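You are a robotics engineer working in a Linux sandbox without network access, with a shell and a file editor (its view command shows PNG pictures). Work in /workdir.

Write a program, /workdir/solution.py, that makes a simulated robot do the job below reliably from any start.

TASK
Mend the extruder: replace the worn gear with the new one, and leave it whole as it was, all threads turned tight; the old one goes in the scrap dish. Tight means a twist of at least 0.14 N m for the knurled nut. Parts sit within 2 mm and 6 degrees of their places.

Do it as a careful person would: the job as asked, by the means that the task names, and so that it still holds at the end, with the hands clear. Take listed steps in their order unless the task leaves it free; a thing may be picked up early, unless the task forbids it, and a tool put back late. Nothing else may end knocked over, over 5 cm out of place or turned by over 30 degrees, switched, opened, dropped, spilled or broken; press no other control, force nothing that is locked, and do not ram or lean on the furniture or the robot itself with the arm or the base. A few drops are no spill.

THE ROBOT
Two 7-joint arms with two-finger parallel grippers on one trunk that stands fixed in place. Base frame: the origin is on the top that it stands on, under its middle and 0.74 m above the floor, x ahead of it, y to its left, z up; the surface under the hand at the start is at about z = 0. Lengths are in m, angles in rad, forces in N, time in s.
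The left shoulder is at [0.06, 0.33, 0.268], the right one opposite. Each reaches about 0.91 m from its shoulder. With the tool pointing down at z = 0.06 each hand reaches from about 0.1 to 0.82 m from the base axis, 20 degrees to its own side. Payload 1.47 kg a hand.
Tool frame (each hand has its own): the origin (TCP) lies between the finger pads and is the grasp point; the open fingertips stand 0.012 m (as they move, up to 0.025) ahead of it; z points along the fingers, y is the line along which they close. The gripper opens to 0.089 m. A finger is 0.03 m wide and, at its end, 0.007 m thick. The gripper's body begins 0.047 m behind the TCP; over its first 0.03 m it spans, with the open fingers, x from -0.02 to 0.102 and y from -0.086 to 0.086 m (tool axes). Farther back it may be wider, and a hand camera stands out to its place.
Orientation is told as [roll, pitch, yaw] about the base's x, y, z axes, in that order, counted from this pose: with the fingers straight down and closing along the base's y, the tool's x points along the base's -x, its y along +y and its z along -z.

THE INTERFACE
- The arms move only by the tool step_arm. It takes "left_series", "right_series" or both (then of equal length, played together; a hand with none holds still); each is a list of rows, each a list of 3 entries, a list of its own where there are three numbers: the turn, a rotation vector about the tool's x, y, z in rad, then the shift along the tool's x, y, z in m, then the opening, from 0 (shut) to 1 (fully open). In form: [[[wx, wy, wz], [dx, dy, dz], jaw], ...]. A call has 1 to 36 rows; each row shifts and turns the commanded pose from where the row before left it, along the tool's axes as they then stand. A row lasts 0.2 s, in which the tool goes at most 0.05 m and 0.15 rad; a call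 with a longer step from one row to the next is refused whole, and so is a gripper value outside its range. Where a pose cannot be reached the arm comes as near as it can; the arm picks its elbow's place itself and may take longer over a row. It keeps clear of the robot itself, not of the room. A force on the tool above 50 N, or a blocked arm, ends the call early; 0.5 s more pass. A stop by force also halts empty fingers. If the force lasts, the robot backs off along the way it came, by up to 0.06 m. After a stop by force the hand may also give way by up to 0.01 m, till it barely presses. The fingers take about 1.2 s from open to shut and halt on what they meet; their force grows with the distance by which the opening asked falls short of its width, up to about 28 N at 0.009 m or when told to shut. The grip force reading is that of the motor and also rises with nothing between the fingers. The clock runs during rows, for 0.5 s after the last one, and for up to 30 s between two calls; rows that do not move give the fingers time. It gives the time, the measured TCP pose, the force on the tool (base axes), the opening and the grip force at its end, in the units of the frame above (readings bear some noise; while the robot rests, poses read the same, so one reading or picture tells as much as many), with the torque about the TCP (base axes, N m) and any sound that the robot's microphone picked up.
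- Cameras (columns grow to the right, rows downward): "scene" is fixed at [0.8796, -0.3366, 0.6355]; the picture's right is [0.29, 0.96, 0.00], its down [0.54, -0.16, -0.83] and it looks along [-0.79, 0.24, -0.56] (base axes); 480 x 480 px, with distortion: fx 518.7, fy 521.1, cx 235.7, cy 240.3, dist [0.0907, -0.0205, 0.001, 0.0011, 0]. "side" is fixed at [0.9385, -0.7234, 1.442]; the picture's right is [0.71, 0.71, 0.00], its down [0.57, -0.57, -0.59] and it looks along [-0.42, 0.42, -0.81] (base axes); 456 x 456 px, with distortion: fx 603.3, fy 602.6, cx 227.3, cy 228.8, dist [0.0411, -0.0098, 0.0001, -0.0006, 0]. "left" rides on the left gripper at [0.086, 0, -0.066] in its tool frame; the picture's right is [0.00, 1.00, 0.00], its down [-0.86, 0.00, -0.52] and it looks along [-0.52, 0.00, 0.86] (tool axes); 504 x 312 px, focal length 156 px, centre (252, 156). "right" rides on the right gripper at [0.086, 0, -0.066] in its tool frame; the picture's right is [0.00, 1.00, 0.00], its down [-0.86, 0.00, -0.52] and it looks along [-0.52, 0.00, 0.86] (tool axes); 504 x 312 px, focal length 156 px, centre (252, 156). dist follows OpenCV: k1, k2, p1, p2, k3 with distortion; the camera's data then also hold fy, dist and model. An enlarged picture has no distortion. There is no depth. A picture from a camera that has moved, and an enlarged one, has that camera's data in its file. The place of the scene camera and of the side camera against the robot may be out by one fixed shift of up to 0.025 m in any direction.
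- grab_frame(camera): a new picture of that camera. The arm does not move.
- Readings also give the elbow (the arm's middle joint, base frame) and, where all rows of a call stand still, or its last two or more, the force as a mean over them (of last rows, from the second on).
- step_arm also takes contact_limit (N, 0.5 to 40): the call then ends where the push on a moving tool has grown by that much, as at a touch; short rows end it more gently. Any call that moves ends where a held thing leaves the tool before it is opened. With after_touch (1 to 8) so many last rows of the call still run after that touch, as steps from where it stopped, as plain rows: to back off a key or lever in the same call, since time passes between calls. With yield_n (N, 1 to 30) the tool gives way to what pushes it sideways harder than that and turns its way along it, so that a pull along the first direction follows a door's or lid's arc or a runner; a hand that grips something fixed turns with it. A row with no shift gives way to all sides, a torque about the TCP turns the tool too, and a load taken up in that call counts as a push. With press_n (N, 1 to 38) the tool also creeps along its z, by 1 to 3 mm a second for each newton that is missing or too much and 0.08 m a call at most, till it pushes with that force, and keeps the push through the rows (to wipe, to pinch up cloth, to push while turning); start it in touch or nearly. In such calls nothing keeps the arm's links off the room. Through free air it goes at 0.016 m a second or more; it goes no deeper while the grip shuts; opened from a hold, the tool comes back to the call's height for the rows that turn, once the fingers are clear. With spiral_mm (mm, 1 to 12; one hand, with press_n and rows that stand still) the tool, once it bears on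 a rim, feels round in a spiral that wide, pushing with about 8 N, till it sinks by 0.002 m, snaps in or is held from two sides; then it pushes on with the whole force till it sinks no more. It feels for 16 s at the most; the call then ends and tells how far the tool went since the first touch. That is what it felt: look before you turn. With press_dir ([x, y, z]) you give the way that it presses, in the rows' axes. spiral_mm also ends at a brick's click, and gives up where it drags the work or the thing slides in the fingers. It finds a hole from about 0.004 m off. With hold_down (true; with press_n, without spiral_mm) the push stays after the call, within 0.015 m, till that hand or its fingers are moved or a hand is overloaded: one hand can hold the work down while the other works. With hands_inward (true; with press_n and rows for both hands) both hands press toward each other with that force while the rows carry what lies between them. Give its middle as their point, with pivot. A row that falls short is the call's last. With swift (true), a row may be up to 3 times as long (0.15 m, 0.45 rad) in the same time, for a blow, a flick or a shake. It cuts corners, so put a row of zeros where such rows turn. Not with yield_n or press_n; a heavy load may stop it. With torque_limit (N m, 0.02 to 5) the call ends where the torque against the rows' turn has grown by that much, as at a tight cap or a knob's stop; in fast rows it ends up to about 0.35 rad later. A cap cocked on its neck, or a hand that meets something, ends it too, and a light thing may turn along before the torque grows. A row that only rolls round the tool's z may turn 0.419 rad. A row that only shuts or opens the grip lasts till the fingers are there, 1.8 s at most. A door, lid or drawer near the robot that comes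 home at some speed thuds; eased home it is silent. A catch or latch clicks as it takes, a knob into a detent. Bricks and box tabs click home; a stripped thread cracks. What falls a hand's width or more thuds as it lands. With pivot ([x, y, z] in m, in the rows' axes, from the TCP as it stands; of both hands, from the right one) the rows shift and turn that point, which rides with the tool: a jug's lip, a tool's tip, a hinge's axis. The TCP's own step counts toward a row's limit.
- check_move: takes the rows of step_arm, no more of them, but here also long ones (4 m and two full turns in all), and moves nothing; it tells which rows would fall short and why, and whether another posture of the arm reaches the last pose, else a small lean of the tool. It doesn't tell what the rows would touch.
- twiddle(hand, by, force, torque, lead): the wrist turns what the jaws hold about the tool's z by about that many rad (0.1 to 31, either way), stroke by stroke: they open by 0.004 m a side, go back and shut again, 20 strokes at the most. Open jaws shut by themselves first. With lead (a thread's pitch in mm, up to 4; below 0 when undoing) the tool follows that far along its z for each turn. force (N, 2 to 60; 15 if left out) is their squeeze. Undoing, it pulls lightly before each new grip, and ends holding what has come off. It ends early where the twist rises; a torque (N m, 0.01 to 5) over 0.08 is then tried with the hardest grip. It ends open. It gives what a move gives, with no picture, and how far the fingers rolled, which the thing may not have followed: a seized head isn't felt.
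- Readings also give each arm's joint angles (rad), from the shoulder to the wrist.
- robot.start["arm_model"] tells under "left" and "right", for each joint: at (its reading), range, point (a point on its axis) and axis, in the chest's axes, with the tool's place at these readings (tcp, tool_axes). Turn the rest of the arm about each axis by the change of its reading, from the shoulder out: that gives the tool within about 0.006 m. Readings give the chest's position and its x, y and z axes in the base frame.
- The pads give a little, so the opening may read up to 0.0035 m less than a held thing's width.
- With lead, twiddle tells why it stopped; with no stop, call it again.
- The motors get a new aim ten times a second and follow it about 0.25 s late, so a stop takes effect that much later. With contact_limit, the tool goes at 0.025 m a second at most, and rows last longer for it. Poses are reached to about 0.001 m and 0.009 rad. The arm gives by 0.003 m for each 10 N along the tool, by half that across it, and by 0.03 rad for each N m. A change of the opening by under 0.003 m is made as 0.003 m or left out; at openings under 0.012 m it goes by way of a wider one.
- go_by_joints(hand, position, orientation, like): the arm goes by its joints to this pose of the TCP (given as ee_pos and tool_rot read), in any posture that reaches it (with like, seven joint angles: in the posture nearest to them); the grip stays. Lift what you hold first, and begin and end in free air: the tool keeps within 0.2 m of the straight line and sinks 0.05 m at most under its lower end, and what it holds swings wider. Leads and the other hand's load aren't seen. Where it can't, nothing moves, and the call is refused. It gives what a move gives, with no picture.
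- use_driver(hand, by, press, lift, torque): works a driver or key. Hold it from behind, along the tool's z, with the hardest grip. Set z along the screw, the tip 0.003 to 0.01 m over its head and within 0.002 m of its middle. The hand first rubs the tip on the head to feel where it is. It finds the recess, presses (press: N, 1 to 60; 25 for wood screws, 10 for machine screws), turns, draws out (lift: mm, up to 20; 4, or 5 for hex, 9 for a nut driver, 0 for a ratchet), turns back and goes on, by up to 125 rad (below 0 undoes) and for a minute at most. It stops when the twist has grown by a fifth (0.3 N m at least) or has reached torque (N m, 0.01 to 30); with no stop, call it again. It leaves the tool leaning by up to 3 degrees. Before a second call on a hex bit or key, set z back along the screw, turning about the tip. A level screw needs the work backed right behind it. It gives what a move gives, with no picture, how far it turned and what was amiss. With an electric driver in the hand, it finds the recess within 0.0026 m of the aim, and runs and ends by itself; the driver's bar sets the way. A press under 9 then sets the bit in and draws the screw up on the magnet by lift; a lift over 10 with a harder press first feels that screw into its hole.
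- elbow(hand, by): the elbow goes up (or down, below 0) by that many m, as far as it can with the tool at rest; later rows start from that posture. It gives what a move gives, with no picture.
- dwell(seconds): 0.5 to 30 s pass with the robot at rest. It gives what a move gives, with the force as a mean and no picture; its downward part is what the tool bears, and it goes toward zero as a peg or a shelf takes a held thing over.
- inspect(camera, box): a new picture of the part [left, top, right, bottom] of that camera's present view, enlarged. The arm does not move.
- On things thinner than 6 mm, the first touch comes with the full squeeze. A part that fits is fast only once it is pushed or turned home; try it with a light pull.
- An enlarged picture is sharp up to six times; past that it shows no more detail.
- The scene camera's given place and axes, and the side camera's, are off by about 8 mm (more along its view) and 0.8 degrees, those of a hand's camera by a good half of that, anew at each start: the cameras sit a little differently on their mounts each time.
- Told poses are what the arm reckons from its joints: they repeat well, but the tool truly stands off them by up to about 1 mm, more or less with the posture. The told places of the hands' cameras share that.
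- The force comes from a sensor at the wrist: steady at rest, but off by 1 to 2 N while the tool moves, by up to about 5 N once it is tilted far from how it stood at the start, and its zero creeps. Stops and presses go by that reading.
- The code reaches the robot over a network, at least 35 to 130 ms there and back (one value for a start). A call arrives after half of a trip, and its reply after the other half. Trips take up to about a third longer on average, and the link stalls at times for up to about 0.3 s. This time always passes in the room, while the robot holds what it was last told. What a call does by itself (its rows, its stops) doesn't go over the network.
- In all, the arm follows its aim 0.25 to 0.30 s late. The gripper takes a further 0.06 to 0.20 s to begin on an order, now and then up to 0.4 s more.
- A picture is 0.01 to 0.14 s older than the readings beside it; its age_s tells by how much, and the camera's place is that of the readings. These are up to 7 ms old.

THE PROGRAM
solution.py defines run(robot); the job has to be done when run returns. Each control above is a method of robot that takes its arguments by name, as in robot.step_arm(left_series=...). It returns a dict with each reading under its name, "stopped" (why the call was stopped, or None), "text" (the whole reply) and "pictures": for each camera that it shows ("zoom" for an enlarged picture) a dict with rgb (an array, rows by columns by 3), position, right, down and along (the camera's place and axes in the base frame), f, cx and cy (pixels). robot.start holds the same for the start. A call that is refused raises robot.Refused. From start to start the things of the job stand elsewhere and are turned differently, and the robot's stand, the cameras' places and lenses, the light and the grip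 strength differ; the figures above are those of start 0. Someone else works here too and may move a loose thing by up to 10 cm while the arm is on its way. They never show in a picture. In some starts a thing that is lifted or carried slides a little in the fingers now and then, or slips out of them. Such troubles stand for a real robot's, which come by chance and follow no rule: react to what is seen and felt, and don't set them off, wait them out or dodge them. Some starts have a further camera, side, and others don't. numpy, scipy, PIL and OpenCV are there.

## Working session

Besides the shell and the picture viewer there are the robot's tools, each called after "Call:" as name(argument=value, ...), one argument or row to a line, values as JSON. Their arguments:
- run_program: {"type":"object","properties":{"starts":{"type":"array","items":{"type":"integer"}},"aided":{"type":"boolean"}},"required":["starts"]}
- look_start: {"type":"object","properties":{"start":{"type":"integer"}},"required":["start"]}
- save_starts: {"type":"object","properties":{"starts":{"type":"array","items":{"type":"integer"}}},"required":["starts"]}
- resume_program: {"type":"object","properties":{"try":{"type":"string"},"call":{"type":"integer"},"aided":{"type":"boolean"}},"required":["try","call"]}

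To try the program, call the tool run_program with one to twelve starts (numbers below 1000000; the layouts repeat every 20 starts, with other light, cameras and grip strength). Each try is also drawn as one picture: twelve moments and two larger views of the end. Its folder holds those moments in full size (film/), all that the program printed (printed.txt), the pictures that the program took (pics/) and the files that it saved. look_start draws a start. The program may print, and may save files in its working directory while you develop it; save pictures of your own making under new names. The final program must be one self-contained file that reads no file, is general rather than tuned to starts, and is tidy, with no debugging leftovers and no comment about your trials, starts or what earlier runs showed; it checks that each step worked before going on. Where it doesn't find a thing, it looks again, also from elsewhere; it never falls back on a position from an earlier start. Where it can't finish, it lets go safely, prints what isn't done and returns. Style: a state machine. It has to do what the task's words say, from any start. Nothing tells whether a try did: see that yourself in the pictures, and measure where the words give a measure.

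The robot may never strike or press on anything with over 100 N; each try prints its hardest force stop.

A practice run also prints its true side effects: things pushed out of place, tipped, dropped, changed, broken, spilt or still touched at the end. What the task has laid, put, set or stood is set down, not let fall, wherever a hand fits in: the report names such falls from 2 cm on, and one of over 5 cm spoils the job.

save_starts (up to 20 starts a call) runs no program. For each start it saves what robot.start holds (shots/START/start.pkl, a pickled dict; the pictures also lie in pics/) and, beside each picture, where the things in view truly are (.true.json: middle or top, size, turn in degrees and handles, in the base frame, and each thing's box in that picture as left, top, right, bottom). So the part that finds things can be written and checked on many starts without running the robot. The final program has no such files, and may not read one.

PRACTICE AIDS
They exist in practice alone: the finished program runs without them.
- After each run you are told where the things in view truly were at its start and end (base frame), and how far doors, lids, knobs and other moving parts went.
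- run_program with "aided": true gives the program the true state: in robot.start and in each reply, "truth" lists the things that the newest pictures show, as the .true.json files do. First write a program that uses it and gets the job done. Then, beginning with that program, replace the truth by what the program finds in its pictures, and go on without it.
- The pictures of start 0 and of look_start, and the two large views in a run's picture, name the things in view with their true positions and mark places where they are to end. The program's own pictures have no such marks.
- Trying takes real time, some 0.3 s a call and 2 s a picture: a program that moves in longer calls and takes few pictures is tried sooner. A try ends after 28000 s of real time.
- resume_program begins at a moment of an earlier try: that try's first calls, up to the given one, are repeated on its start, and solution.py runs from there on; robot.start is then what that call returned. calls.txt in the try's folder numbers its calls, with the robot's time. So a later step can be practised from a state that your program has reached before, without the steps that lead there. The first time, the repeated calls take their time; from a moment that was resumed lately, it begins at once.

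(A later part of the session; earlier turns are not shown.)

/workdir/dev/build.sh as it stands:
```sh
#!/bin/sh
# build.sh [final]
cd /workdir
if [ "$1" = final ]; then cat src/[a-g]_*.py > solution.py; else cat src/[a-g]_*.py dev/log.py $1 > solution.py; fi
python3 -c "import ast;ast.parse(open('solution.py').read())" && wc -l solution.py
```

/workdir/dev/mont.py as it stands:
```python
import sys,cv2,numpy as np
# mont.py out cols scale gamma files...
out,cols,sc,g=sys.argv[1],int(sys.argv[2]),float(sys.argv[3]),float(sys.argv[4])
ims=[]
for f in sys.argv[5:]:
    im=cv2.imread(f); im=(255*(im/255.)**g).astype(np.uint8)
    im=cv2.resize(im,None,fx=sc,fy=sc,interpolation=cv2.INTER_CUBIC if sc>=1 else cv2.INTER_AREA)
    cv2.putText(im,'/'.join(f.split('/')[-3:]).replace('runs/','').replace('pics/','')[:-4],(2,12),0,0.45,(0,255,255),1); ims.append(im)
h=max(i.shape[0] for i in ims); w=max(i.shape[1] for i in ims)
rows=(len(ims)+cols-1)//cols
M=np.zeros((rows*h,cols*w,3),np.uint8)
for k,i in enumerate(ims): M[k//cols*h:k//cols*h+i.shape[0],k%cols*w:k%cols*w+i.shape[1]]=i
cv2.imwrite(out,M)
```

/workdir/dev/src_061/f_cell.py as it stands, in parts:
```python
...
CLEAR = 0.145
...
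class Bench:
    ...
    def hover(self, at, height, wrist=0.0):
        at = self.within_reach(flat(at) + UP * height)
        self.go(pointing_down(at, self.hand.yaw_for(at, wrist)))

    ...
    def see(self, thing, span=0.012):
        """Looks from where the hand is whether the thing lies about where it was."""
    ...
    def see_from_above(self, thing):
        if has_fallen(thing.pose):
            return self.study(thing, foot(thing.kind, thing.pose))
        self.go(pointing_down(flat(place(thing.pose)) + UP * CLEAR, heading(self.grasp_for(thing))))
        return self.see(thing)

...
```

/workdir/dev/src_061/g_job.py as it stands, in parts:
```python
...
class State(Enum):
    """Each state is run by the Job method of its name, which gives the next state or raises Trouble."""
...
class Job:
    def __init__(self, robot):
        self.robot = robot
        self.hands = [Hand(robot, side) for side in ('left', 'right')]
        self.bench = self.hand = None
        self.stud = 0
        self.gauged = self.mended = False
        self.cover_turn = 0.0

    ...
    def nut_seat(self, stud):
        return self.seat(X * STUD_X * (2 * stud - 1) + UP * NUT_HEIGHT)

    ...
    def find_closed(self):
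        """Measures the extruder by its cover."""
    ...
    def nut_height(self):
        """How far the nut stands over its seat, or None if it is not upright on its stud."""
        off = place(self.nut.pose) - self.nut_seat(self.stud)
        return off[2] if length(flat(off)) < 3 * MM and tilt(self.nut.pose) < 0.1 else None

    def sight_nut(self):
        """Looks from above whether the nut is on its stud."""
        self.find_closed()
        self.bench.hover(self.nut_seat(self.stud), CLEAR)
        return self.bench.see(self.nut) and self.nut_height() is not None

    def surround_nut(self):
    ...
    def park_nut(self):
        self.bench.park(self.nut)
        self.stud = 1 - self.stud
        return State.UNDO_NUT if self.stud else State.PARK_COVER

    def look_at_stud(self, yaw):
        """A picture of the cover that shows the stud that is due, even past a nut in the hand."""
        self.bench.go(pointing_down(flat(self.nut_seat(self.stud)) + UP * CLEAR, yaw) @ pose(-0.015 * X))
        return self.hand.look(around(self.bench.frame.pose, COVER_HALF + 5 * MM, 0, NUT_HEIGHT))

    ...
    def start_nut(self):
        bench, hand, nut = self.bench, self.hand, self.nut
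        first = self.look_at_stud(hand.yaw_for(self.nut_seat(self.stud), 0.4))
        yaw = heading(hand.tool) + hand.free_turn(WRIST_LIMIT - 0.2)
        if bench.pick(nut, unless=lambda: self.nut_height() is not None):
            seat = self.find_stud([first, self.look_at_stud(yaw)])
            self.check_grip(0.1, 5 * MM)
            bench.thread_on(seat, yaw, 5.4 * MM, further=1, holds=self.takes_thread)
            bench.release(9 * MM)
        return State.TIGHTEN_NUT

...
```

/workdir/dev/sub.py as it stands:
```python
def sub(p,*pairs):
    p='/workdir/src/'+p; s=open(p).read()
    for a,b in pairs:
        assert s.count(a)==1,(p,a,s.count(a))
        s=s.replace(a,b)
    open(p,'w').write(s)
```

```bash
cd /workdir && grep -n "TROUBLE\|STATE" runs/061_start119/log.txt | cut -c1-110 | sed -n 1,40p; t=$(grep TROUBLE runs/061_start119/log.txt | sed -n 2p | awk '{print int($1)}'); t2=$(grep TROUBLE runs/061_start119/log.txt | sed -n 4p | awk '{print int($1)}'); dev/sh 061_start119 $((t-12)) $((t2+1)) 160 | grep -v "^ *[0-9.]* z \[14[3-6], 14[3-6]" | grep -v detect
```

```text
3:    0.0 STATE survey 0 min elbow x 0.0369
18:    3.4 STATE calibrate 0 min elbow x 0.0369
57:   43.4 STATE undo_nut 0 min elbow x -0.0079
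120:  143.7 STATE park_nut 0 min elbow x -0.0079
131:  155.5 STATE undo_nut 1 min elbow x -0.0079
194:  266.5 STATE park_nut 1 min elbow x -0.0079
199:  269.2 TROUBLE park_nut Trouble('stopped in row 10 (right hand): the held thing left the tool; the comman
200:  269.2 STATE recover 1 min elbow x -0.0079
204:  273.5 STATE park_nut 1 min elbow x -0.0079
276:  394.5 STATE park_cover 0 min elbow x -0.0079
298:  419.3 STATE scrap_gear 0 min elbow x -0.0079
328:  454.1 STATE scrap_gear 0 min elbow x -0.0079
335:  461.0 STATE fit_gear 0 min elbow x -0.0079
380:  501.8 STATE fit_cover 0 min elbow x -0.0079
419:  536.5 STATE start_nut 0 min elbow x -0.0079
455:  575.4 STATE tighten_nut 0 min elbow x -0.0079
475:  603.0 STATE undo_nut 0 min elbow x -0.0079
512:  663.3 STATE start_nut 0 min elbow x -0.0079
541:  690.8 STATE tighten_nut 0 min elbow x -0.0079
593:  783.7 STATE start_nut 1 min elbow x -0.0079
610:  808.6 TROUBLE start_nut Trouble('stopped in row 26 (right hand): the held thing left the tool; the comma
611:  808.6 STATE recover 1 min elbow x -0.0079
615:  814.3 STATE start_nut 1 min elbow x -0.0079
663:  858.6 STATE tighten_nut 1 min elbow x -0.0079
721:  971.2 STATE inspect 0 min elbow x -0.0079
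728:  974.4 STATE tighten_nut 0 min elbow x -0.0079
734:  976.8 STATE start_nut 0 min elbow x -0.0079
740:  983.5 STATE tighten_nut 0 min elbow x -0.0811
767: 1019.3 STATE start_nut 1 min elbow x -0.0811
773: 1025.7 STATE tighten_nut 1 min elbow x -0.0811
800: 1063.5 STATE inspect 0 min elbow x -0.0811
807: 1066.7 STATE tighten_nut 0 min elbow x -0.0811
813: 1069.1 STATE start_nut 0 min elbow x -0.0811
819: 1076.1 STATE tighten_nut 0 min elbow x -0.0811
846: 1112.4 STATE start_nut 1 min elbow x -0.0811
861: 1128.0 TROUBLE start_nut Trouble('the nut does not come free')
862: 1128.0 STATE recover 1 min elbow x -0.0811
865: 1131.2 STATE start_nut 1 min elbow x -0.0811
880: 1150.0 TROUBLE start_nut Trouble('the nut does not come free')
881: 1150.0 STATE recover 1 min elbow x -0.0811
 796.6 . r [406.3 -76.5 52.6] y1.55 wr-2.28 F [-0.7 0.5 -0.2] w 0.0336 
 798.2 . r [405.4 -76.9 27.6] y1.55 wr-2.30 F [-0.7 0. 0.1] w 0.0336 
 798.2 accept nut v131 True q0.99 [405.72 -77.26 12.01] yaw -1.5 tilt [-0.1 0. ]
 799.2 . r [405.4 -76.8 27. ] y1.55 wr-2.29 F [-0.6 0.2 0.1] w 0.0336 
 800.7 . r [405.9 -76.5 27.2] y1.55 wr-2.28 F [-0.8 0.2 -0.2] w 0.0211 
 802.7 . r [405.4 -76.5 47.7] y1.55 wr-2.27 F [-1.1 -0.1 -0.5] w 0.0211 
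 802.7 grip nut v132 True q0.87 [ 0.02 0.27 -15.33] yaw -90.2 tilt [0.1 0.6] | at [405.59 -76.99 32.26]
 802.7 CARRY nut [406. -77. 48.] -> [250. 52. 145.]
 802.7 z [47, 62, 62, 62, 62, 62, 62, 62, 62, 62, 62, 62, 62, 62, 62, 62, 62, 62, 62, 62, 62, 62, 62, 87, 87, 87, 87, 107, 122, 122, 127, 127, 127, 127, 132, 13
 808.6 . r [307.9 18.8 87.5] y-1.42 wr0.68 F [-0.6 0.3 -0.1] w 0.0 r 26  the held thing left the tool 
 808.6 TROUBLE start_nut Trouble the held thing left the tool; the commanded pose is now the measured one')
 808.6 STATE recover 1
 810.0 . r [308. 18.7 87.3] y-1.42 wr0.68 F [-0.6 0.3 -0.1] w 0.034 
 811.3 . r [308. 18.7 87.3] y-1.42 wr0.68 F [-0.6 0.2 -0.1] w 0.042 
 814.3 . r [307.5 19.1 145. ] y-1.42 wr0.79 F [-0.5 0.1 0. ] w 0.042 
 814.3 STATE start_nut 1
 815.3 . r [234.5 33.3 145. ] y-1.61 wr0.51 F [-0.6 0. 0.2] w 0.042 
 816.6 . r [309.3 19.5 145.3] y-1.42 wr0.78 F [-0.7 -0.1 -0.3] w 0.042 
 816.6 accept nut v134 False q0.12 [308.91 20.1 64.4 ] yaw -164.3 tilt [-3.2 -7.6]
 816.6 HUNT nut [0.3082 0.0188 0.0672]
 816.6 z [145, 154, 163, 172, 181, 190, 200]
 820.1 . r [308. 19.6 199.7] y-2.19 wr0.07 F [-0.8 -0.2 -0.4] w 0.042 
 820.1 accept nut v136 True q0.93 [318.37 11.71 11.18] yaw 7.6 tilt [0.4 1.1]
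 820.1 z [199, 186, 172, 158, 145]
 822.5 . r [317.6 11.8 145.2] y-2.66 wr-0.42 F [-0.5 -0.2 0. ] w 0.042 
 822.5 accept nut v137 True q0.99 [318.53 11.92 11.02] yaw 7.6 tilt [0.3 0.1]
 823.7 . r [317.6 11.8 144.7] y-2.65 wr-0.41 F [-0.6 0. 0. ] w 0.034 
 824.5 . r [318.5 12. 144.8] y-2.66 wr-0.43 F [-0.8 0.4 0.1] w 0.034 
 829.0 . r [318.9 11.9 51. ] y-2.66 wr-0.63 F [-0.6 -0.1 -0.1] w 0.034 
 830.6 . r [318.3 11.6 26.3] y-2.66 wr-0.69 F [-0.7 -0.2 -0.1] w 0.034 
 830.6 accept nut v138 True q1.00 [318.96 11.83 11.82] yaw 7.4 tilt [ 0.2 -0.1]
 831.6 . r [319.6 12.1 27.6] y-2.66 wr-0.68 F [-0.2 0.3 0.2] w 0.034 
 832.8 . r [319.3 12. 27.4] y-2.66 wr-0.68 F [-0.5 0.3 0.5] w 0.0216 
 834.8 . r [319.1 11.8 47.7] y-2.66 wr-0.63 F [-0.4 0. -0.3] w 0.0216 
 834.8 grip nut v139 True q0.82 [ 0.42 0.21 -15.39] yaw 160.6 tilt [ 0. -0.] | at [319.01 11.38 32.48]
 834.8 CARRY nut [319. 12. 48.] -> [250. 51. 145.]
 834.8 z [47, 62, 82, 82, 82, 82, 82, 87, 87, 107, 122, 122, 122, 127, 127, 127, 127, 127, 132, 132, 132, 132, 145]
 840.1 . r [251. 52.1 144.4] y0.14 wr2.21 F [-0.7 0.1 -0.1] w 0.0216 
 840.1 stud [232.91 46.6 95.86] by cover [233.27 46.9 95.86]
 840.1 grip nut v141 True q0.88 [ 0.8 0.18 -15.72] yaw 160.6 tilt [-0. -0.] | at [251.89 51.98 128.49]
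 840.1 THREAD_ON [232.91 46.6 95.86]
 840.1 CARRY nut [251. 52. 144.] -> [232. 46. 121.]
 842.0 . r [231.4 46.6 131.2] y0.14 wr2.20 F [-0.8 0.1 0. ] w 0.0216 
 843.0 . r [232.2 45.8 121. ] y0.13 wr2.18 F [-0.4 0.1 -0.4] w 0.0216 
 843.0 AIM [232.91 46.6 102.76]
 844.1 . r [231.9 46.8 118.5] y0.14 wr2.16 F [-0.5 0.1 -0.2] w 0.0216 
 844.1 grip nut v142 True q0.87 [ 0.35 0.21 -15.34] yaw 160.6 tilt [ 0.3 -0. ] | at [232.36 46.72 102.97]
 845.2 . r [232.3 45.9 118.7] y0.14 wr2.17 F [-1.2 0.4 -0.2] w 0.0216 
 845.2 grip nut v143 True q0.88 [ 0.5 0.2 -15.47] yaw 160.7 tilt [ 0.1 -0. ] | at [232.95 45.68 103.18]
 846.4 . r [232.1 47. 118.7] y0.13 wr2.15 F [-0.7 0.2 -0.2] w 0.0216 
 846.4 grip nut v144 True q0.88 [ 0.42 0.2 -15.41] yaw 160.7 tilt [ 0.2 -0.1] | at [232.89 46.63 103.34]
 848.2 . r [232.6 47. 115.9] y0.13 wr2.15 F [-0.9 0.3 0.2] w 0.0216 r 5  FORCE 
 848.2 touch at 4.63
 848.2 grip nut v145 True q0.89 [ 0.48 0.21 -15.49] yaw 160.9 tilt [0.2 0. ] | at [233.24 46.74 100.24]
 848.2 z [115, 114, 114, 114, 114, 114, 114, 114, 114, 114, 114, 114, 114, 114, 114, 114, 114, 114, 114, 114, 114, 114, 114, 114, 114, 114, 114, 114, 114, 114, 
 856.2 . r [233.3 46.6 115.3] y1.83 wr-2.43 F [-0.9 0.5 -0.2] w 0.0216 
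 857.6 . r [233.3 46.6 115.3] y1.83 wr-2.43 F [-0.8 0.5 -0.5] w 0.0216 r 4  FORCE 
 857.6 takes True
 857.6 caught at 3.95
 858.6 . r [233.3 46.6 115.3] y1.83 wr-2.43 F [-0.5 0.5 -0.3] w 0.0304 
 858.6 STATE tighten_nut 1
 859.5 . r [233.3 46.5 115.3] y1.83 wr-2.43 F [-0.6 0.4 -0.3] w 0.0304 
 862.5 . r [233.3 47.1 115.5] y0.42 wr2.45 F [-0.3 0.4 -0.4] w 0.0304 
 862.5 accept nut v146 True q0.94 [233.32 46.89 99.85] yaw -93.4 tilt [-0.1 -0. ]
 863.6 . r [233.2 47.1 114.5] y0.42 wr2.43 F [-0.7 -0.1 0. ] w 0.0304 
 865.0 . r [233.2 47.1 114.6] y0.42 wr2.43 F [-0.7 0. 0.3] w 0.0221 
 869.0 . r [233.4 47. 114. ] y1.82 wr-2.45 F [-0.4 -0.4 3. ] w 0.0221 
 870.2 . r [233. 46.3 113.6] y1.83 wr-2.45 F [-0.5 0.3 -0.6] w 0.0307 
 873.3 . r [232.6 46.6 112.8] y0.45 wr2.45 F [-0.7 0. -0.3] w 0.0307 
 873.3 accept nut v147 True q0.92 [233.45 46.46 98.99] yaw -87.8 tilt [-0.1 0. ]
 874.3 . r [234. 46.9 115.1] y0.44 wr2.45 F [-0.9 0.6 0.1] w 0.0307 
 875.7 . r [234. 47.2 115.1] y0.44 wr2.45 F [-1.1 1.7 0.1] w 0.0216 
 879.2 . r [233.4 47.4 114.5] y1.82 wr-2.46 F [ 0.5 -0.2 3.5] w 0.0216 
 880.2 . r [233.4 47.4 113.4] y1.82 wr-2.46 F [-0.3 0.2 0.3] w 0.0307 
 883.4 . r [233.6 47.3 113. ] y0.45 wr2.46 F [-0.6 0.2 -0.1] w 0.0307 
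 883.4 accept nut v148 True q0.93 [233.54 46.29 98.6 ] yaw -84.6 tilt [-0.1 -0. ]
 884.4 . r [233.4 47.1 114.3] y0.45 wr2.45 F [-0.8 -0.2 0. ] w 0.0307 
 885.8 . r [233.5 47. 114.3] y0.44 wr2.44 F [ 0. -0.5 0. ] w 0.0216 
 889.3 . r [233.5 46.7 113.5] y1.84 wr-2.44 F [-1.4 -0.6 3.3] w 0.0216 
 890.3 . r [233.5 46.8 112.5] y1.84 wr-2.43 F [-0.7 0.3 0.3] w 0.0304 
 893.4 . r [233. 47. 112.9] y0.44 wr2.44 F [-0.7 0.3 0.1] w 0.0304 
 893.4 accept nut v149 True q0.93 [233.79 46.53 97.9 ] yaw -78.7 tilt [-0.1 0.1]
 894.4 . r [233.2 46.9 112.9] y0.44 wr2.44 F [-0.7 0.2 0. ] w 0.0304 
 895.6 . r [233.2 46.8 112.9] y0.44 wr2.44 F [-0.5 0. 0.1] w 0.0221 
 898.7 . r [233.5 46.7 112.3] y1.84 wr-2.44 F [-0.7 0.2 0.3] w 0.0221 
 899.8 . r [233.5 46.7 112.2] y1.84 wr-2.44 F [-0.6 0.2 0.2] w 0.0307 
 902.8 . r [233.4 46.6 111.4] y0.45 wr2.44 F [-0.7 0.4 -0.3] w 0.0307 
 902.8 accept nut v150 True q0.94 [233.52 46.52 97.86] yaw -73.4 tilt [-0.2 0.1]
 903.9 . r [233.2 47.7 113.1] y0.44 wr2.44 F [-0.8 0.2 0.3] w 0.0307 
 905.1 . r [233.3 46.7 112.8] y0.44 wr2.45 F [ 0. -1.9 0.2] w 0.0216 
 908.2 . r [233.6 46.6 112.2] y1.82 wr-2.46 F [ 0.3 -1.7 0.6] w 0.0216 
 909.4 . r [233.5 47.4 111.7] y1.82 wr-2.46 F [-0.6 0. -0.2] w 0.0307 
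 912.5 . r [233. 47.1 111.3] y0.45 wr2.46 F [-0.9 0.5 0.1] w 0.0307 
 912.5 accept nut v151 True q0.94 [233.56 46.88 96.58] yaw -69.5 tilt [-0.2 0. ]
 913.5 . r [233.1 47.6 112.5] y0.45 wr2.44 F [-0.8 0.2 -0.2] w 0.0307 
 914.7 . r [233.3 47.2 112.5] y0.45 wr2.44 F [ 0.1 -1.4 0.3] w 0.0216 
 922.4 . r [233.5 46.9 111.7] y1.84 wr-2.46 F [ 0.3 -2.2 0.7] w 0.0216 
 923.6 . r [233.3 47.3 111.7] y1.84 wr-2.46 F [-0.7 0.4 -0.1] w 0.0304 
 926.7 . r [233.7 47.4 111.8] y0.46 wr2.46 F [-0.8 0.2 -0.3] w 0.0304 
 926.7 accept nut v152 True q0.95 [233.69 46.62 96.12] yaw -63.0 tilt [-0.2 0.1]
 927.7 . r [232.7 46.9 111.6] y0.46 wr2.46 F [-0.8 0.3 0. ] w 0.0304 
 929.2 . r [233. 46.9 111.8] y0.46 wr2.46 F [-1.3 -1.6 0.7] w 0.0221 
 933.8 . r [234.1 47.3 111.2] y-1.94 wr0.07 F [0.1 0.2 0.1] w 0.0221 r 19  the torque grew by the amount asked 
 935.0 . r [234.1 47.3 111.2] y-1.93 wr0.07 F [-0.7 0.1 -0.2] w 0.0307 
 936.3 . r [234. 47.4 111. ] y-0.80 wr1.20 F [-0.8 0.5 -0.2] w 0.0307 
 936.3 accept nut v153 True q0.91 [233.85 46.46 95.8 ] yaw -49.7 tilt [ 0.3 -0.1]
 937.4 . r [234. 47.4 111.1] y-0.80 wr1.19 F [-0.8 0.4 -0.2] w 0.0307 
 938.8 . r [233.7 46.9 110.9] y-0.81 wr1.21 F [-2. -1.2 -0.3] w 0.0221 
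 952.1 . r [233.7 47.5 110.8] y-1.40 wr0.60 F [-0.3 0.2 -0.8] w 0.0336 ['fingers rolled: 0.506', 'strokes: 2']
 953.6 . r [233.6 47.5 110.8] y-1.40 wr0.60 F [-0.4 0.1 -0.6] w 0.0304 
 954.7 . r [233.6 47.4 110.7] y-0.81 wr1.20 F [-0.6 0.4 -0.1] w 0.0304 
 954.7 accept nut v154 True q0.93 [234.12 46.78 95.79] yaw -50.2 tilt [ 0.2 -0. ]
 955.7 . r [233.5 47.1 111.3] y-0.81 wr1.19 F [-0.7 0.3 -0.3] w 0.0304 
 957.1 . r [233.6 46.8 111.6] y-0.81 wr1.19 F [ 0.6 1.8 -0.3] w 0.0216 
 969.0 . r [233.6 46.7 111.4] y-0.91 wr1.10 F [-0.7 0.3 -0.4] w 0.0324 the twist at the wrist rose to the torque asked for ['fingers rolled: 0.017', 'strokes: 2
 969.8 . r [233.6 46.7 111.4] y-0.91 wr1.10 F [-0.5 0.4 -0.4] w 0.0324 
 969.8 z [111, 118, 126, 133, 141]
 971.2 . r [233. 46.4 141.5] y-0.91 wr1.14 F [-0.8 0.4 -0.6] w 0.0324 
 971.2 STATE inspect 0
 971.2 z [141, 141, 142, 142, 143, 143, 144, 144, 145]
 973.5 . r [201.9 27.5 144.7] y-1.95 wr0.13 F [-0.8 0.5 -0.2] w 0.0324 
 973.5 accept cover v155 True q0.86 [202.74 26.78 82.74] yaw 32.1 tilt [ 0.5 -0.9]
 974.4 . r [199.9 14. 145.3] y-1.95 wr0.17 F [-0.5 0.3 -0.4] w 0.0324 
 974.4 accept nut v156 False q0.52 [171.05 6.93 95.08] yaw 95.6 tilt [-0.4 0.4]
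 974.4 STATE tighten_nut 0
 975.8 . r [202.3 27.1 144.9] y-1.96 wr0.13 F [-0.4 0.4 -0.5] w 0.0324 
 975.8 accept cover v157 True q0.81 [202.74 27.51 82.6 ] yaw 32.0 tilt [ 0.5 -0.9]
 976.8 . r [199.3 14. 145.1] y-1.95 wr0.17 F [-0.8 0.2 -0.3] w 0.0324 
 976.8 accept nut v158 False q0.55 [171.65 7.77 96.12] yaw 95.1 tilt [0.4 0.1]
 976.8 STATE start_nut 0
 978.7 . r [172.4 -7.3 145.4] y-1.49 wr0.61 F [-0.5 0.3 -0.5] w 0.0324 
 983.5 . r [168.6 6.7 145.8] y2.01 wr-1.91 F [-0.4 0.6 -0.2] w 0.0324 
 983.5 accept nut v160 True q0.91 [171.32 6.62 96.51] yaw 95.7 tilt [ 0.2 -0.2]
 983.5 STATE tighten_nut 0
 987.7 . r [202.2 28.6 144.1] y-1.95 wr0.14 F [-0.2 0.1 -0.2] w 0.0324 
 987.7 accept cover v161 True q0.87 [203.06 26.91 83. ] yaw 31.8 tilt [ 0.8 -1.1]
 988.7 . r [198.9 14.2 144.5] y-1.95 wr0.20 F [-0.6 0.3 -0.1] w 0.0324 
 988.7 accept nut v162 True q0.58 [171.27 7.17 96.03] yaw 95.4 tilt [0.4 0.1]
 990.1 . r [199. 14.4 144.4] y-1.95 wr0.20 F [-0.6 0.3 -0.2] w 0.0324 
 990.9 . r [171.7 6. 145.5] y-1.96 wr0.17 F [-0.1 0.6 -0.4] w 0.0324 
 991.9 . r [170.7 7.8 136.1] y-1.95 wr0.16 F [-0.8 0.5 0.3] w 0.0324 
 993.7 . r [171.1 7.3 110.4] y-1.95 wr0.14 F [-0.5 0.7 -0.4] w 0.0324 
 993.7 accept nut v163 True q0.95 [171.69 7.52 95.98] yaw 95.5 tilt [ 0. -0.1]
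 994.7 . r [171.2 7.5 110.7] y-1.95 wr0.14 F [-0.5 0.6 -0.4] w 0.0324 
 995.6 . r [171.2 7.5 110.6] y-1.95 wr0.14 F [-0.5 0.6 -0.5] w 0.0324 
 997.5 . r [171.1 7.3 110.8] y0.36 wr2.35 F [-0.6 0.3 0. ] w 0.0324 
 997.5 accept nut v164 True q0.96 [170.31 7.09 96.36] yaw 95.6 tilt [-0. 0.1]
 998.4 . r [170.4 7.5 111.2] y0.36 wr2.34 F [-0.4 0.4 0. ] w 0.0324 
 999.9 . r [170.4 7.4 111.2] y0.36 wr2.34 F [-0.6 -1. 1.4] w 0.0211 
 1000.8 . r [170.5 7.4 111.2] y0.34 wr2.33 F [-0.1 0.3 -0.2] w 0.0211 r 2  the torque grew by the amount asked 
 1001.8 . r [170.5 7.5 111.1] y0.35 wr2.33 F [-0.5 0.6 -0.2] w 0.0304 
 1003.1 . r [170.6 7.2 111.7] y-0.79 wr1.24 F [-0.1 0.3 -0.3] w 0.0304 
 1003.1 accept nut v165 True q0.93 [170.84 8. 96.02] yaw 94.2 tilt [ 0.3 -0.3]
 1004.1 . r [170.1 8.3 110.8] y-0.79 wr1.23 F [-0.6 0.2 -0.3] w 0.0304 
 1005.3 . r [170.1 8.3 110.9] y-0.79 wr1.24 F [-0.8 -0.6 1. ] w 0.0216 
 1017.3 . r [170.3 8.3 110.7] y-0.91 wr1.11 F [-0.5 0.4 -0.3] w 0.0329 the twist at the wrist rose to the torque asked for ['fingers rolled: 0.017', 'strokes: 2
 1018.1 . r [170.3 8.3 110.7] y-0.91 wr1.11 F [-0.5 0.4 -0.3] w 0.0329 
 1019.3 . r [169.7 8.3 140.9] y-0.91 wr1.14 F [-0.4 0.4 -0.4] w 0.0329 
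 1019.3 STATE start_nut 1
 1019.3 z [140, 141, 142, 143, 144, 145]
 1020.9 . r [235.1 31.7 144.8] y-1.61 wr0.49 F [-0.3 1.1 -0.2] w 0.0329 
 1025.7 . r [234.6 45.8 144.2] y1.91 wr-2.30 F [-0.4 0.4 -0.4] w 0.0329 
 1025.7 accept nut v167 True q0.94 [233.7 46.14 95.69] yaw -37.0 tilt [ 0.3 -0.5]
 1025.7 STATE tighten_nut 1
 1030.2 . r [202.8 27.6 144. ] y-1.95 wr0.11 F [-0.7 0.4 -0.1] w 0.0329 
 1030.2 accept cover v168 True q0.85 [202.83 26.76 82.67] yaw 31.9 tilt [ 0.7 -0.8]
 1031.9 . r [232.7 46.4 145.6] y-2.00 wr0.05 F [-0.4 0.5 0.2] w 0.0329 
 1031.9 accept nut v169 True q0.95 [233.9 46.67 96.41] yaw -37.0 tilt [-0.2 -0. ]
 1033.7 . r [233.9 46.8 145.5] y-2.00 wr0.05 F [-0.6 0.8 0. ] w 0.0329 
 1034.5 . r [233.8 46.8 145.5] y-2.00 wr0.05 F [-0.6 0.8 0. ] w 0.0329 
 1035.5 . r [234. 46.1 135.7] y-2.00 wr0.04 F [-0.4 0.7 -0.2] w 0.0329 
 1037.2 . r [233.6 46.6 111.6] y-2.00 wr0.01 F [-0.5 0.4 0.1] w 0.0329 
 1037.2 accept nut v170 True q0.98 [234.45 47.07 96.07] yaw -37.2 tilt [ 0. -0.1]
 1038.2 . r [234.2 47.7 111.5] y-2.00 wr0.00 F [-0.4 0.5 0.2] w 0.0329 
 1039.0 . r [234.2 47.7 111.5] y-2.00 wr0.00 F [-0.5 0.6 0. ] w 0.0329 
 1040.9 . r [234.1 47.7 111.5] y0.45 wr2.44 F [-0.6 0.6 -0.1] w 0.0329 
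 1040.9 accept nut v171 True q0.95 [233.63 46.48 95.68] yaw -37.0 tilt [-0.2 -0.1]
 1041.9 . r [233.1 47.1 110.8] y0.45 wr2.44 F [-0.8 0.4 -0.3] w 0.0329 
 1043.3 . r [233.3 46.7 110.8] y0.45 wr2.44 F [-0.2 -0.7 0.1] w 0.0221 
 1044.3 . r [233.4 46.7 110.7] y0.43 wr2.43 F [-0.2 0.1 -0.2] w 0.0221 r 2  the torque grew by the amount asked 
 1045.5 . r [233.4 46.7 110.7] y0.43 wr2.43 F [-0.4 0.8 -0.3] w 0.0307 
 1046.8 . r [233.4 46.8 110.6] y-0.80 wr1.20 F [-0.3 0. -0.2] w 0.0307 
 1046.8 accept nut v172 True q0.93 [234.15 46.49 95.78] yaw -37.0 tilt [ 0.3 -0. ]
 1047.8 . r [233.4 46.7 110.7] y-0.79 wr1.20 F [-0.4 0.1 0. ] w 0.0307 
 1049.0 . r [233.5 46.6 110.7] y-0.79 wr1.21 F [ 1. -0.4 -0.2] w 0.0216 
 1061.3 . r [233.3 46.6 110.6] y-0.95 wr1.05 F [-0.2 0.6 -0.3] w 0.0336 the twist at the wrist rose to the torque asked for ['fingers rolled: 0.017', 'strokes: 
 1062.1 . r [233.3 46.6 110.6] y-0.95 wr1.05 F [-0.2 0.5 -0.3] w 0.0336 
 1062.1 z [110, 118, 125, 133, 140]
 1063.5 . r [233.3 46.3 140.5] y-0.95 wr1.10 F [-0.3 0.4 -0.2] w 0.0336 
 1063.5 STATE inspect 0
 1063.5 z [140, 141, 141, 142, 142, 143, 143, 144, 145]
 1065.7 . r [202.6 26.9 145.9] y-1.95 wr0.14 F [-0.4 0.5 0.2] w 0.0336 
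 1065.7 accept cover v173 True q0.86 [202.97 26.37 82.93] yaw 31.5 tilt [ 0.7 -1.1]
 1066.7 . r [199.2 14.5 144.7] y-1.96 wr0.16 F [-0.6 0.8 -0.2] w 0.0336 
 1066.7 accept nut v174 False q0.57 [171. 7.24 96.26] yaw 100.9 tilt [ 0.5 -0.1]
 1066.7 STATE tighten_nut 0
 1068.2 . r [202.8 26.9 145.6] y-1.96 wr0.13 F [-0.4 0.2 0.1] w 0.0336 
 1068.2 accept cover v175 True q0.84 [203.4 27.36 83.53] yaw 31.5 tilt [ 0.7 -1.1]
 1069.1 . r [199.1 12.9 144.8] y-1.95 wr0.17 F [-0.4 0.8 -0.4] w 0.0336 
 1069.1 accept nut v176 False q0.54 [171.12 6.91 95.68] yaw 101.0 tilt [0.5 0. ]
 1069.1 STATE start_nut 0
 1071.1 . r [173. -5.6 145.4] y-1.49 wr0.61 F [-0.5 1.1 -0.1] w 0.0336 
 1076.1 . r [170.7 9. 145.3] y1.98 wr-1.95 F [-0.4 0.5 -0.1] w 0.0336 
 1076.1 accept nut v178 True q0.94 [171. 6.72 95.98] yaw 101.4 tilt [ 0.4 -0.5]
 1076.1 STATE tighten_nut 0
 1080.3 . r [203.2 27.8 145.6] y-1.95 wr0.15 F [-0.6 0.6 0. ] w 0.0336 
 1080.3 accept cover v179 True q0.83 [203.05 26.46 82.67] yaw 31.4 tilt [ 0.6 -0.9]
 1081.3 . r [198.8 14.4 145.3] y-1.95 wr0.19 F [-0.5 0.9 -0.4] w 0.0336 
 1081.3 accept nut v180 True q0.59 [170.96 7.09 95.75] yaw 101.0 tilt [0.6 0.1]
 1082.7 . r [199. 14.1 145. ] y-1.95 wr0.19 F [-0.5 0.7 -0.4] w 0.0336 
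 1083.5 . r [171.3 6.6 144.8] y-1.96 wr0.17 F [-0.5 0.6 -0.3] w 0.0336 
 1084.5 . r [170.2 7.3 135.8] y-1.96 wr0.16 F [-0.5 0.5 -0.2] w 0.0336 
 1086.3 . r [171.2 7.4 110.2] y-1.95 wr0.13 F [-0.3 0.4 -0.3] w 0.0336 
 1086.3 accept nut v181 True q0.94 [171.01 7.41 95.94] yaw 101.4 tilt [0.1 0. ]
 1087.9 . r [171.2 7.5 110.3] y-1.96 wr0.13 F [-0.3 0.4 -0.3] w 0.0304 
 1089.8 . r [171.4 7.5 110.9] y0.37 wr2.35 F [-0.5 0.5 -0.1] w 0.0304 
 1089.8 accept nut v182 True q0.95 [169.76 7.17 96.21] yaw 101.1 tilt [-0. 0.1]
 1090.7 . r [169.9 7.9 110.9] y0.37 wr2.35 F [-0.4 0.3 -0.3] w 0.0304 
 1092.2 . r [170.1 7.2 110.3] y0.37 wr2.36 F [ 0.4 -1.5 0. ] w 0.0221 
 1093.1 . r [170. 7.2 110.3] y0.34 wr2.33 F [-1.6 0. -0.2] w 0.0216 r 2  the torque grew by the amount asked 
 1094.3 . r [170.1 7.2 110.3] y0.35 wr2.33 F [-0.5 0.6 -0.3] w 0.0304 
 1095.7 . r [170.2 6.7 110. ] y-0.79 wr1.24 F [-0.7 0.9 -0.1] w 0.0304 
 1095.7 accept nut v183 True q0.91 [170.63 7.93 96.22] yaw 107.2 tilt [ 0.3 -0.3]
 1096.7 . r [170.7 8.1 111.4] y-0.79 wr1.23 F [-0.4 0.3 -0.4] w 0.0304 
 1098.3 . r [170. 8.5 111.3] y-0.79 wr1.23 F [-2.3 -0.5 -0.1] w 0.0216 
 1110.2 . r [169.8 9.5 111. ] y-0.92 wr1.10 F [-0.3 0.4 -0.1] w 0.0324 the twist at the wrist rose to the torque asked for ['fingers rolled: 0.017', 'strokes: 2
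 1111.0 . r [169.8 9.5 111. ] y-0.92 wr1.10 F [-0.4 0.5 -0.2] w 0.0324 
 1111.0 z [111, 118, 126, 133, 141]
 1112.4 . r [169.7 9.2 141. ] y-0.92 wr1.13 F [-0.4 0.8 0. ] w 0.0324 
 1112.4 STATE start_nut 1
 1112.4 z [141, 141, 142, 143, 144, 145]
 1114.1 . r [234.1 30.8 144.8] y-1.60 wr0.50 F [-0.2 0.4 -0.6] w 0.0324 
 1118.8 . r [234.2 47.1 144.6] y1.96 wr-2.26 F [-0.7 0.7 0.1] w 0.0324 
 1118.8 accept nut v185 True q0.97 [236.16 41.58 96.19] yaw -27.9 tilt [ 0.5 -0.4]
 1119.9 . r [233.8 46.9 144.5] y1.96 wr-2.25 F [-0.6 0.6 -0.1] w 0.0324 
 1120.7 . r [236.4 42.1 145.8] y1.96 wr-2.23 F [-0.3 0.6 -0.2] w 0.0324 
 1121.7 . r [236.1 40.7 135.2] y1.95 wr-2.24 F [-0.3 0.4 0. ] w 0.0324 
 1123.3 . r [235.9 42. 111.6] y1.96 wr-2.30 F [-0.3 0.5 -0.2] w 0.0324 
 1123.3 accept nut v186 True q0.93 [236.29 41.86 95.72] yaw -28.3 tilt [-0.4 -0.2]
 1124.3 . r [236.9 41.9 110.8] y1.96 wr-2.30 F [-0.5 0.9 0. ] w 0.0324 
 1125.7 . r [236.4 41.8 110.8] y1.96 wr-2.30 F [-2.1 -0.1 0.2] w 0.0221 
 1126.8 . r [236.7 41.5 110.9] y1.96 wr-2.30 F [-0.3 -0.6 0.5] w 0.0221 r 2  FORCE 
 1128.0 . r [237.1 42.2 111.2] y1.96 wr-2.30 F [ 0.8 0.2 -0.4] w 0.0221 r 3  FORCE 
 1128.0 TROUBLE start_nut Trouble('the nut does not come free')
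 1128.0 STATE recover 1
 1129.2 . r [236. 41.9 111.1] y1.95 wr-2.31 F [-0.3 0.6 -0.4] w 0.03 
 1131.2 . r [236.4 42.3 144.8] y1.95 wr-2.24 F [-0.4 0.6 -0.6] w 0.03 
 1131.2 STATE start_nut 1
 1135.8 . r [234.4 30.8 144.8] y-1.61 wr0.50 F [-0.4 0.5 -0.4] w 0.03 
 1140.6 . r [236.5 42.6 144.4] y1.95 wr-2.25 F [-0.6 0.9 -0.1] w 0.03 
 1140.6 accept nut v188 True q0.92 [237.05 42.27 95.98] yaw -28.2 tilt [ 0.2 -0.5]
 1141.8 . r [236.5 42.7 144.4] y1.95 wr-2.25 F [-0.6 0.9 -0.2] w 0.034 
 1142.7 . r [236.8 41.7 145.7] y1.95 wr-2.25 F [-0.3 0.9 -0.2] w 0.034 
 1143.7 . r [236.7 42.1 135.9] y1.95 wr-2.25 F [-0.4 0.8 0.3] w 0.034 
 1145.3 . r [237.5 42.7 110.5] y1.95 wr-2.30 F [-0.3 0.9 -0.3] w 0.034 
 1145.3 accept nut v189 True q0.94 [237.16 42.12 95.77] yaw -28.5 tilt [-0.3 -0.2]
 1146.3 . r [236.5 42.5 110.7] y1.95 wr-2.32 F [-0.5 0.6 -0.1] w 0.034 
 1147.7 . r [236.7 42.7 110.7] y1.95 wr-2.32 F [0.8 0.9 0. ] w 0.0221 
 1148.8 . r [236.9 42.5 110.8] y1.95 wr-2.32 F [ 1.6 1.1 -0.1] w 0.0221 r 2  FORCE 
 1150.0 . r [236.9 43. 111.8] y1.95 wr-2.32 F [ 2. 0.3 -0.3] w 0.0221 r 3  FORCE 
 1150.0 TROUBLE start_nut Trouble('the nut does not come free')
 1150.0 STATE recover 1
 1151.0 . r [235.7 42.7 111.8] y1.95 wr-2.32 F [-0.5 0.8 0. ] w 0.03 
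```

```bash
cd /workdir && R=runs/061_start119/v; python3 dev/mont.py dev/m.png 3 0.8 0.7 $R/0155.png $R/0156.png $R/0160.png; dev/sh 061_start119 548 612 160 | grep -v "^ *[0-9.]* z \[" | grep -v detect; dev/tr 061_start124 8;  dev/tr 061_start116 8
```

```text
 549.5 . r [334.2 -50. 26.5] y-2.31 wr0.14 F [-0.5 0.1 -0.8] w 0.0336 
 549.5 accept nut v97 True q0.96 [335.26 -49.31 12.07] yaw -172.0 tilt [ 0. -0.1]
 550.5 . r [334.5 -48.5 26.7] y-2.31 wr0.16 F [-0.2 0.2 -0.8] w 0.0336 
 551.9 . r [334.5 -48.5 26.7] y-2.31 wr0.16 F [-0.2 0.1 -0.5] w 0.0221 
 553.9 . r [334.9 -49.1 47.5] y-2.31 wr0.11 F [-0.4 0.1 -0.9] w 0.0221 
 553.9 grip nut v98 True q0.87 [ 0.43 0.31 -14.54] yaw -39.7 tilt [-0. 0.7] | at [335.15 -50.01 32.8 ]
 553.9 CARRY nut [335. -50. 47.] -> [189. 16. 145.]
 559.0 . r [188.4 16.3 145.2] y0.43 wr2.29 F [-0.4 -0.3 -0.5] w 0.0221 
 559.0 stud [174.67 10.11 95.86] by cover [174.83 10.11 95.86]
 559.0 grip nut v100 True q0.89 [ 0.25 0.3 -14.39] yaw -39.7 tilt [0.1 0.7] | at [188.76 16.5 130.54]
 559.0 THREAD_ON [174.67 10.11 95.86]
 559.0 CARRY nut [189. 16. 145.] -> [175. 10. 120.]
 560.7 . r [174.4 9.9 144.5] y0.42 wr2.25 F [-0.5 -0.2 -0.8] w 0.0221 
 562.3 . r [174.8 10. 120.1] y0.41 wr2.25 F [-0.5 0.1 -1. ] w 0.0221 
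 562.3 AIM [174.67 10.11 102.76]
 563.3 . r [174.6 9.9 116.9] y0.42 wr2.27 F [-0.3 -0.1 -0.8] w 0.0221 
 563.3 grip nut v101 True q0.93 [ 0.09 0.32 -14.21] yaw -39.8 tilt [-0. 0.7] | at [174.75 9.92 102.9 ]
 564.8 . r [173.9 9.8 115.1] y0.42 wr2.27 F [-2.3 1. -0.5] w 0.0221 r 4  FORCE 
 564.8 touch at 5.04
 564.8 grip nut v102 True q0.91 [ -0.01 0.37 -14.22] yaw -39.1 tilt [-0.1 1. ] | at [174.01 9.9 100.9 ]
 572.8 . r [174.6 9.8 114.3] y1.99 wr-2.33 F [-0.6 -0.4 -0.2] w 0.0221 
 574.4 . r [174.6 9.8 114.3] y1.99 wr-2.32 F [-0.3 -0.9 -0.6] w 0.0221 r 5  FORCE 
 574.4 takes True
 574.4 caught at 4.22
 575.4 . r [174.6 10.1 114.5] y1.99 wr-2.32 F [-0.5 -0.1 -0.4] w 0.0307 
 575.4 STATE tighten_nut 0
 576.2 . r [174.6 10. 114.4] y1.99 wr-2.32 F [-0.5 0. -0.3] w 0.0307 
 579.3 . r [174.3 10.6 114.3] y0.48 wr2.35 F [-0.4 -0.5 -0.5] w 0.0307 
 579.3 accept nut v103 True q0.91 [173.75 9.94 100.86] yaw 76.3 tilt [0. 0.1]
 580.3 . r [173.2 10. 115.2] y0.48 wr2.34 F [-0.6 -0.5 -0.3] w 0.0307 
 581.8 . r [173.3 9.7 115.1] y0.48 wr2.34 F [ 0.1 -1.3 -0.2] w 0.0221 
 585.6 . r [174. 9.6 114.3] y1.97 wr-2.34 F [ 0.7 -2.4 0.6] w 0.0221 
 586.9 . r [173.8 10.5 114.4] y1.97 wr-2.35 F [-0.4 0.2 -0.2] w 0.0307 
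 590.2 . r [173.9 10.1 114. ] y0.49 wr2.35 F [-0.6 -0.1 -0.3] w 0.0307 
 590.2 accept nut v104 True q0.93 [173.4 9.51 99.52] yaw 87.1 tilt [-0. 0.1]
 591.2 . r [172.8 9.9 115.1] y0.49 wr2.34 F [-0.5 -0.3 -0.6] w 0.0307 
 592.6 . r [172.8 9.8 115. ] y0.49 wr2.34 F [-0.5 -0.5 -0.4] w 0.0221 
 595.0 . r [173.7 11.1 114.6] y-1.60 wr0.29 F [-0.4 0.4 -0.3] w 0.0221 r 7  the torque grew by the amount asked 
 596.2 . r [173.7 11.1 114.6] y-1.60 wr0.29 F [-0.5 -0.2 -0.4] w 0.0307 
 597.5 . r [173. 11.1 114.5] y-0.69 wr1.19 F [-0.4 -0.1 -0.4] w 0.0307 
 597.5 accept nut v105 True q0.94 [173.88 10.13 99.2 ] yaw 87.2 tilt [ 0.4 -0.4]
 598.5 . r [174.5 10.1 114.5] y-0.69 wr1.19 F [-0.4 -0.1 -0.6] w 0.0307 
 599.7 . r [174.3 9.8 114.4] y-0.69 wr1.19 F [-1.9 -1.4 -0.4] w 0.0216 
 601.0 . r [173.8 10.8 114.2] y-0.69 wr1.19 F [-0.7 0. -0.7] w 0.0295 
 603.0 . r [174.3 10.6 145.2] y-0.69 wr1.19 F [-0.8 -0.1 -0.4] w 0.0295 
 603.0 STATE undo_nut 0
 605.6 . r [206.5 29.6 145.3] y-1.96 wr0.01 F [-0.8 -0.2 -0.6] w 0.0295 
 605.6 accept cover v106 True q0.87 [205.75 28.78 82.5 ] yaw 31.8 tilt [ 0.4 -0.8]
 606.6 . r [199.8 12.4 144.4] y-1.96 wr0.02 F [-0.3 -0.1 -0.4] w 0.0295 
 606.6 accept nut v107 False q0.57 [174.52 9.69 99.15] yaw 87.2 tilt [-0.1 0.1]
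 611.2 . r [172.8 9.7 144.7] y2.05 wr-2.24 F [-0.6 0. -0.6] w 0.03 
 611.2 accept nut v108 True q0.94 [173.94 9.21 99.18] yaw 87.1 tilt [-0.3 0.2]
 432.9 STATE fit_cover 0 min elbow x -0.0329
 432.9 z [144, 144, 144, 144, 144, 144, 144, 144, 145]
 435.5 . r [ 506.2 -180.2 144.8] y-2.95 wr-0.16 ex0.14 F [ 0.4 -1. -0.4] w 0.0464 
 435.5 accept cover v82 True q1.00 [ 506.25 -180.58 7.37] yaw -168.6 tilt [-0.2 0.2]
 436.8 . r [ 505.9 -180.2 144.8] y-2.95 wr-0.16 ex0.14 F [ 0.1 -1.1 -0.4] w 0.0604 
 437.6 . r [ 505.9 -180. 144.8] y-2.94 wr-0.17 ex0.14 F [ 0.2 -1. -0.5] w 0.0604 
 442.1 . r [ 506.6 -180.3 49.7] y-2.94 wr-0.25 ex0.20 F [ 0.2 -1.1 -0.4] w 0.0604 
 444.1 . r [ 506. -179.6 29. ] y-2.95 wr-0.27 ex0.21 F [-0.2 -1. 0.4] w 0.0604 r 6  FORCE 
 444.1 TROUBLE fit_cover Trouble('a finger met something beside the cover')
 308.8 . l [ 234.4 -139.7 145.6] y1.53 wr-0.23 ex0.14 F [ 0.2 -0.3 0. ] w 0.0603 
 310.3 . l [ 235.3 -138.9 124.1] y1.54 wr-0.19 ex0.15 F [ 0.2 -0.4 0.1] w 0.0603 
 311.9 . l [ 234.1 -138.6 99.6] y1.53 wr-0.17 ex0.16 F [ 0.1 -0.1 0.1] w 0.0603 
 311.9 accept cover v47 True q0.78 [ 234.76 -138.88 82.01] yaw 87.5 tilt [-0.1 -0.5]
 312.9 . l [ 234.9 -138.3 99.1] y1.53 wr-0.16 ex0.16 F [ 0. -0.5 0.1] w 0.0603 
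 314.9 . l [ 234.9 -138.4 99.2] y1.53 wr-0.16 ex0.16 F [ 0. -0.4 0. ] w 0.0461 
 316.8 . l [ 234.9 -138.8 119.5] y1.53 wr-0.19 ex0.15 F [ 0. -0.1 0. ] w 0.0328 r 7  the held thing left the tool 
 317.6 . l [ 235. -138.7 119.3] y1.53 wr-0.19 ex0.15 F [ 0. -0.3 -0.2] w 0.0 
 317.6 TROUBLE park_cover Trouble('the cover has slipped out')
```

View /workdir/dev/m.png

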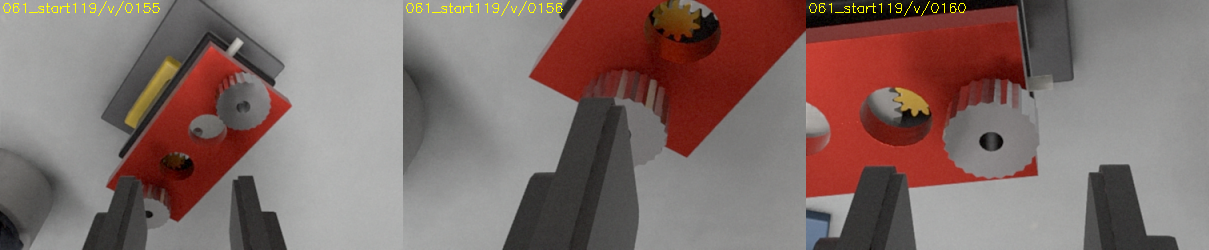

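```bash
cd /workdir && python3 - <<'E'
import sys; sys.path.insert(0,'dev')
from sub import sub
sub('g_job.py',('''        """Looks from above whether the nut is on its stud."""
        self.find_closed()
        self.bench.hover(self.nut_seat(self.stud), CLEAR)
        return self.bench.see(self.nut) and self.nut_height() is not None
''','''        """Looks, from a second side if need be, whether the nut is on its stud."""
        bench = self.bench
        self.find_closed()
        bench.hover(self.nut_seat(self.stud), CLEAR)
        return (bench.see(self.nut) or bench.see_from_above(self.nut)) and self.nut_height() is not None
'''),('''        self.stud = 0
        self.gauged''','''        self.stud, self.loose = 0, {0, 1}
        self.gauged'''),
('''        self.stud = 1 - self.stud
        return State.START_NUT if self.stud else State.INSPECT
''','''        self.loose.discard(self.stud)
        self.stud = min(self.loose, default=0)
        return State.START_NUT if self.loose else State.INSPECT
'''),
('''        first = self.look_at_stud(''','''        if bench.held is None:
            self.find_closed()
        first = self.look_at_stud('''))
E
dev/sh 061_start124 444 462 150 | grep -v " z \["; grep -n "accept nut.*False" runs/06[01]*/log.txt | awk '{q=substr($7,2); if (q>0.4) print}' | cut -c1-140 | head -40
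```

```text
 444.1 . r [ 506. -179.6 29. ] y-2.95 wr-0.27 F [-0.2 -1. 0.4] w 0.0604 r 6  FORCE 
 444.1 TROUBLE fit_cover Trouble('a finger met something beside the cover')
 444.1 STATE recover 0
 445.1 . r [ 505.8 -180.5 29. ] y-2.95 wr-0.27 F [ 0. -1.2 -0.6] w 0.0684 
 450.5 . r [ 506.3 -180.8 144.4] y-2.95 wr-0.16 F [ 0.3 -1.2 -0.6] w 0.0684 
 450.5 STATE fit_cover 0
 451.3 . r [ 506.3 -180.9 144.2] y-2.94 wr-0.15 F [ 0.2 -1. -0.4] w 0.0684 
 451.3 detect COVER v83 q0.11 [ 506.2 -195.17 7.03] yaw -170.2 tilt [ 1.7 -2.4]
 451.3 accept cover v83 False q0.11 [ 506.2 -195.17 7.03] yaw -170.2 tilt [ 1.7 -2.4]
 451.3 HUNT cover [ 0.5063 -0.1806 0.0074]
 452.8 . r [ 506.2 -180.6 200.4] y-2.82 wr-0.01 F [ 0.4 -0.7 -0.2] w 0.0684 
 452.8 detect COVER v85 q0.89 [ 467.17 -216.79 6.95] yaw 9.5 tilt [0. 1.]
 452.8 accept cover v85 True q0.89 [ 467.17 -216.79 6.95] yaw 9.5 tilt [0. 1.]
 456.7 . r [ 466.9 -217.2 145.3] y-2.98 wr-0.10 F [ 0.2 -1. -0.4] w 0.0684 
 456.7 accept cover v86 True q0.99 [ 467.25 -216.48 7.39] yaw -170.5 tilt [-0.2 0.2]
 457.8 . r [ 466.9 -217.3 145. ] y-2.98 wr-0.10 F [ 0.2 -1.3 -0.3] w 0.0604 
 458.6 . r [ 467.4 -216.2 144.7] y-2.98 wr-0.10 F [ 0.4 -1.2 -0.4] w 0.0604 
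runs/061_start119/log.txt:481:  606.6    accept nut v107 False q0.57 [174.52   9.69  99.15] yaw 87.2 tilt [-0.1  0.1]
runs/061_start119/log.txt:727:  974.4    accept nut v156 False q0.52 [171.05   6.93  95.08] yaw 95.6 tilt [-0.4  0.4]
runs/061_start119/log.txt:733:  976.8    accept nut v158 False q0.55 [171.65   7.77  96.12] yaw 95.1 tilt [0.4 0.1]
runs/061_start119/log.txt:806: 1066.7    accept nut v174 False q0.57 [171.     7.24  96.26] yaw 100.9 tilt [ 0.5 -0.1]
runs/061_start119/log.txt:812: 1069.1    accept nut v176 False q0.54 [171.12   6.91  95.68] yaw 101.0 tilt [0.5 0. ]
```

```bash
cd /workdir && dev/build.sh; rm -rf dev/src_062; cp -r src dev/src_062
```

```text
1775 solution.py
```

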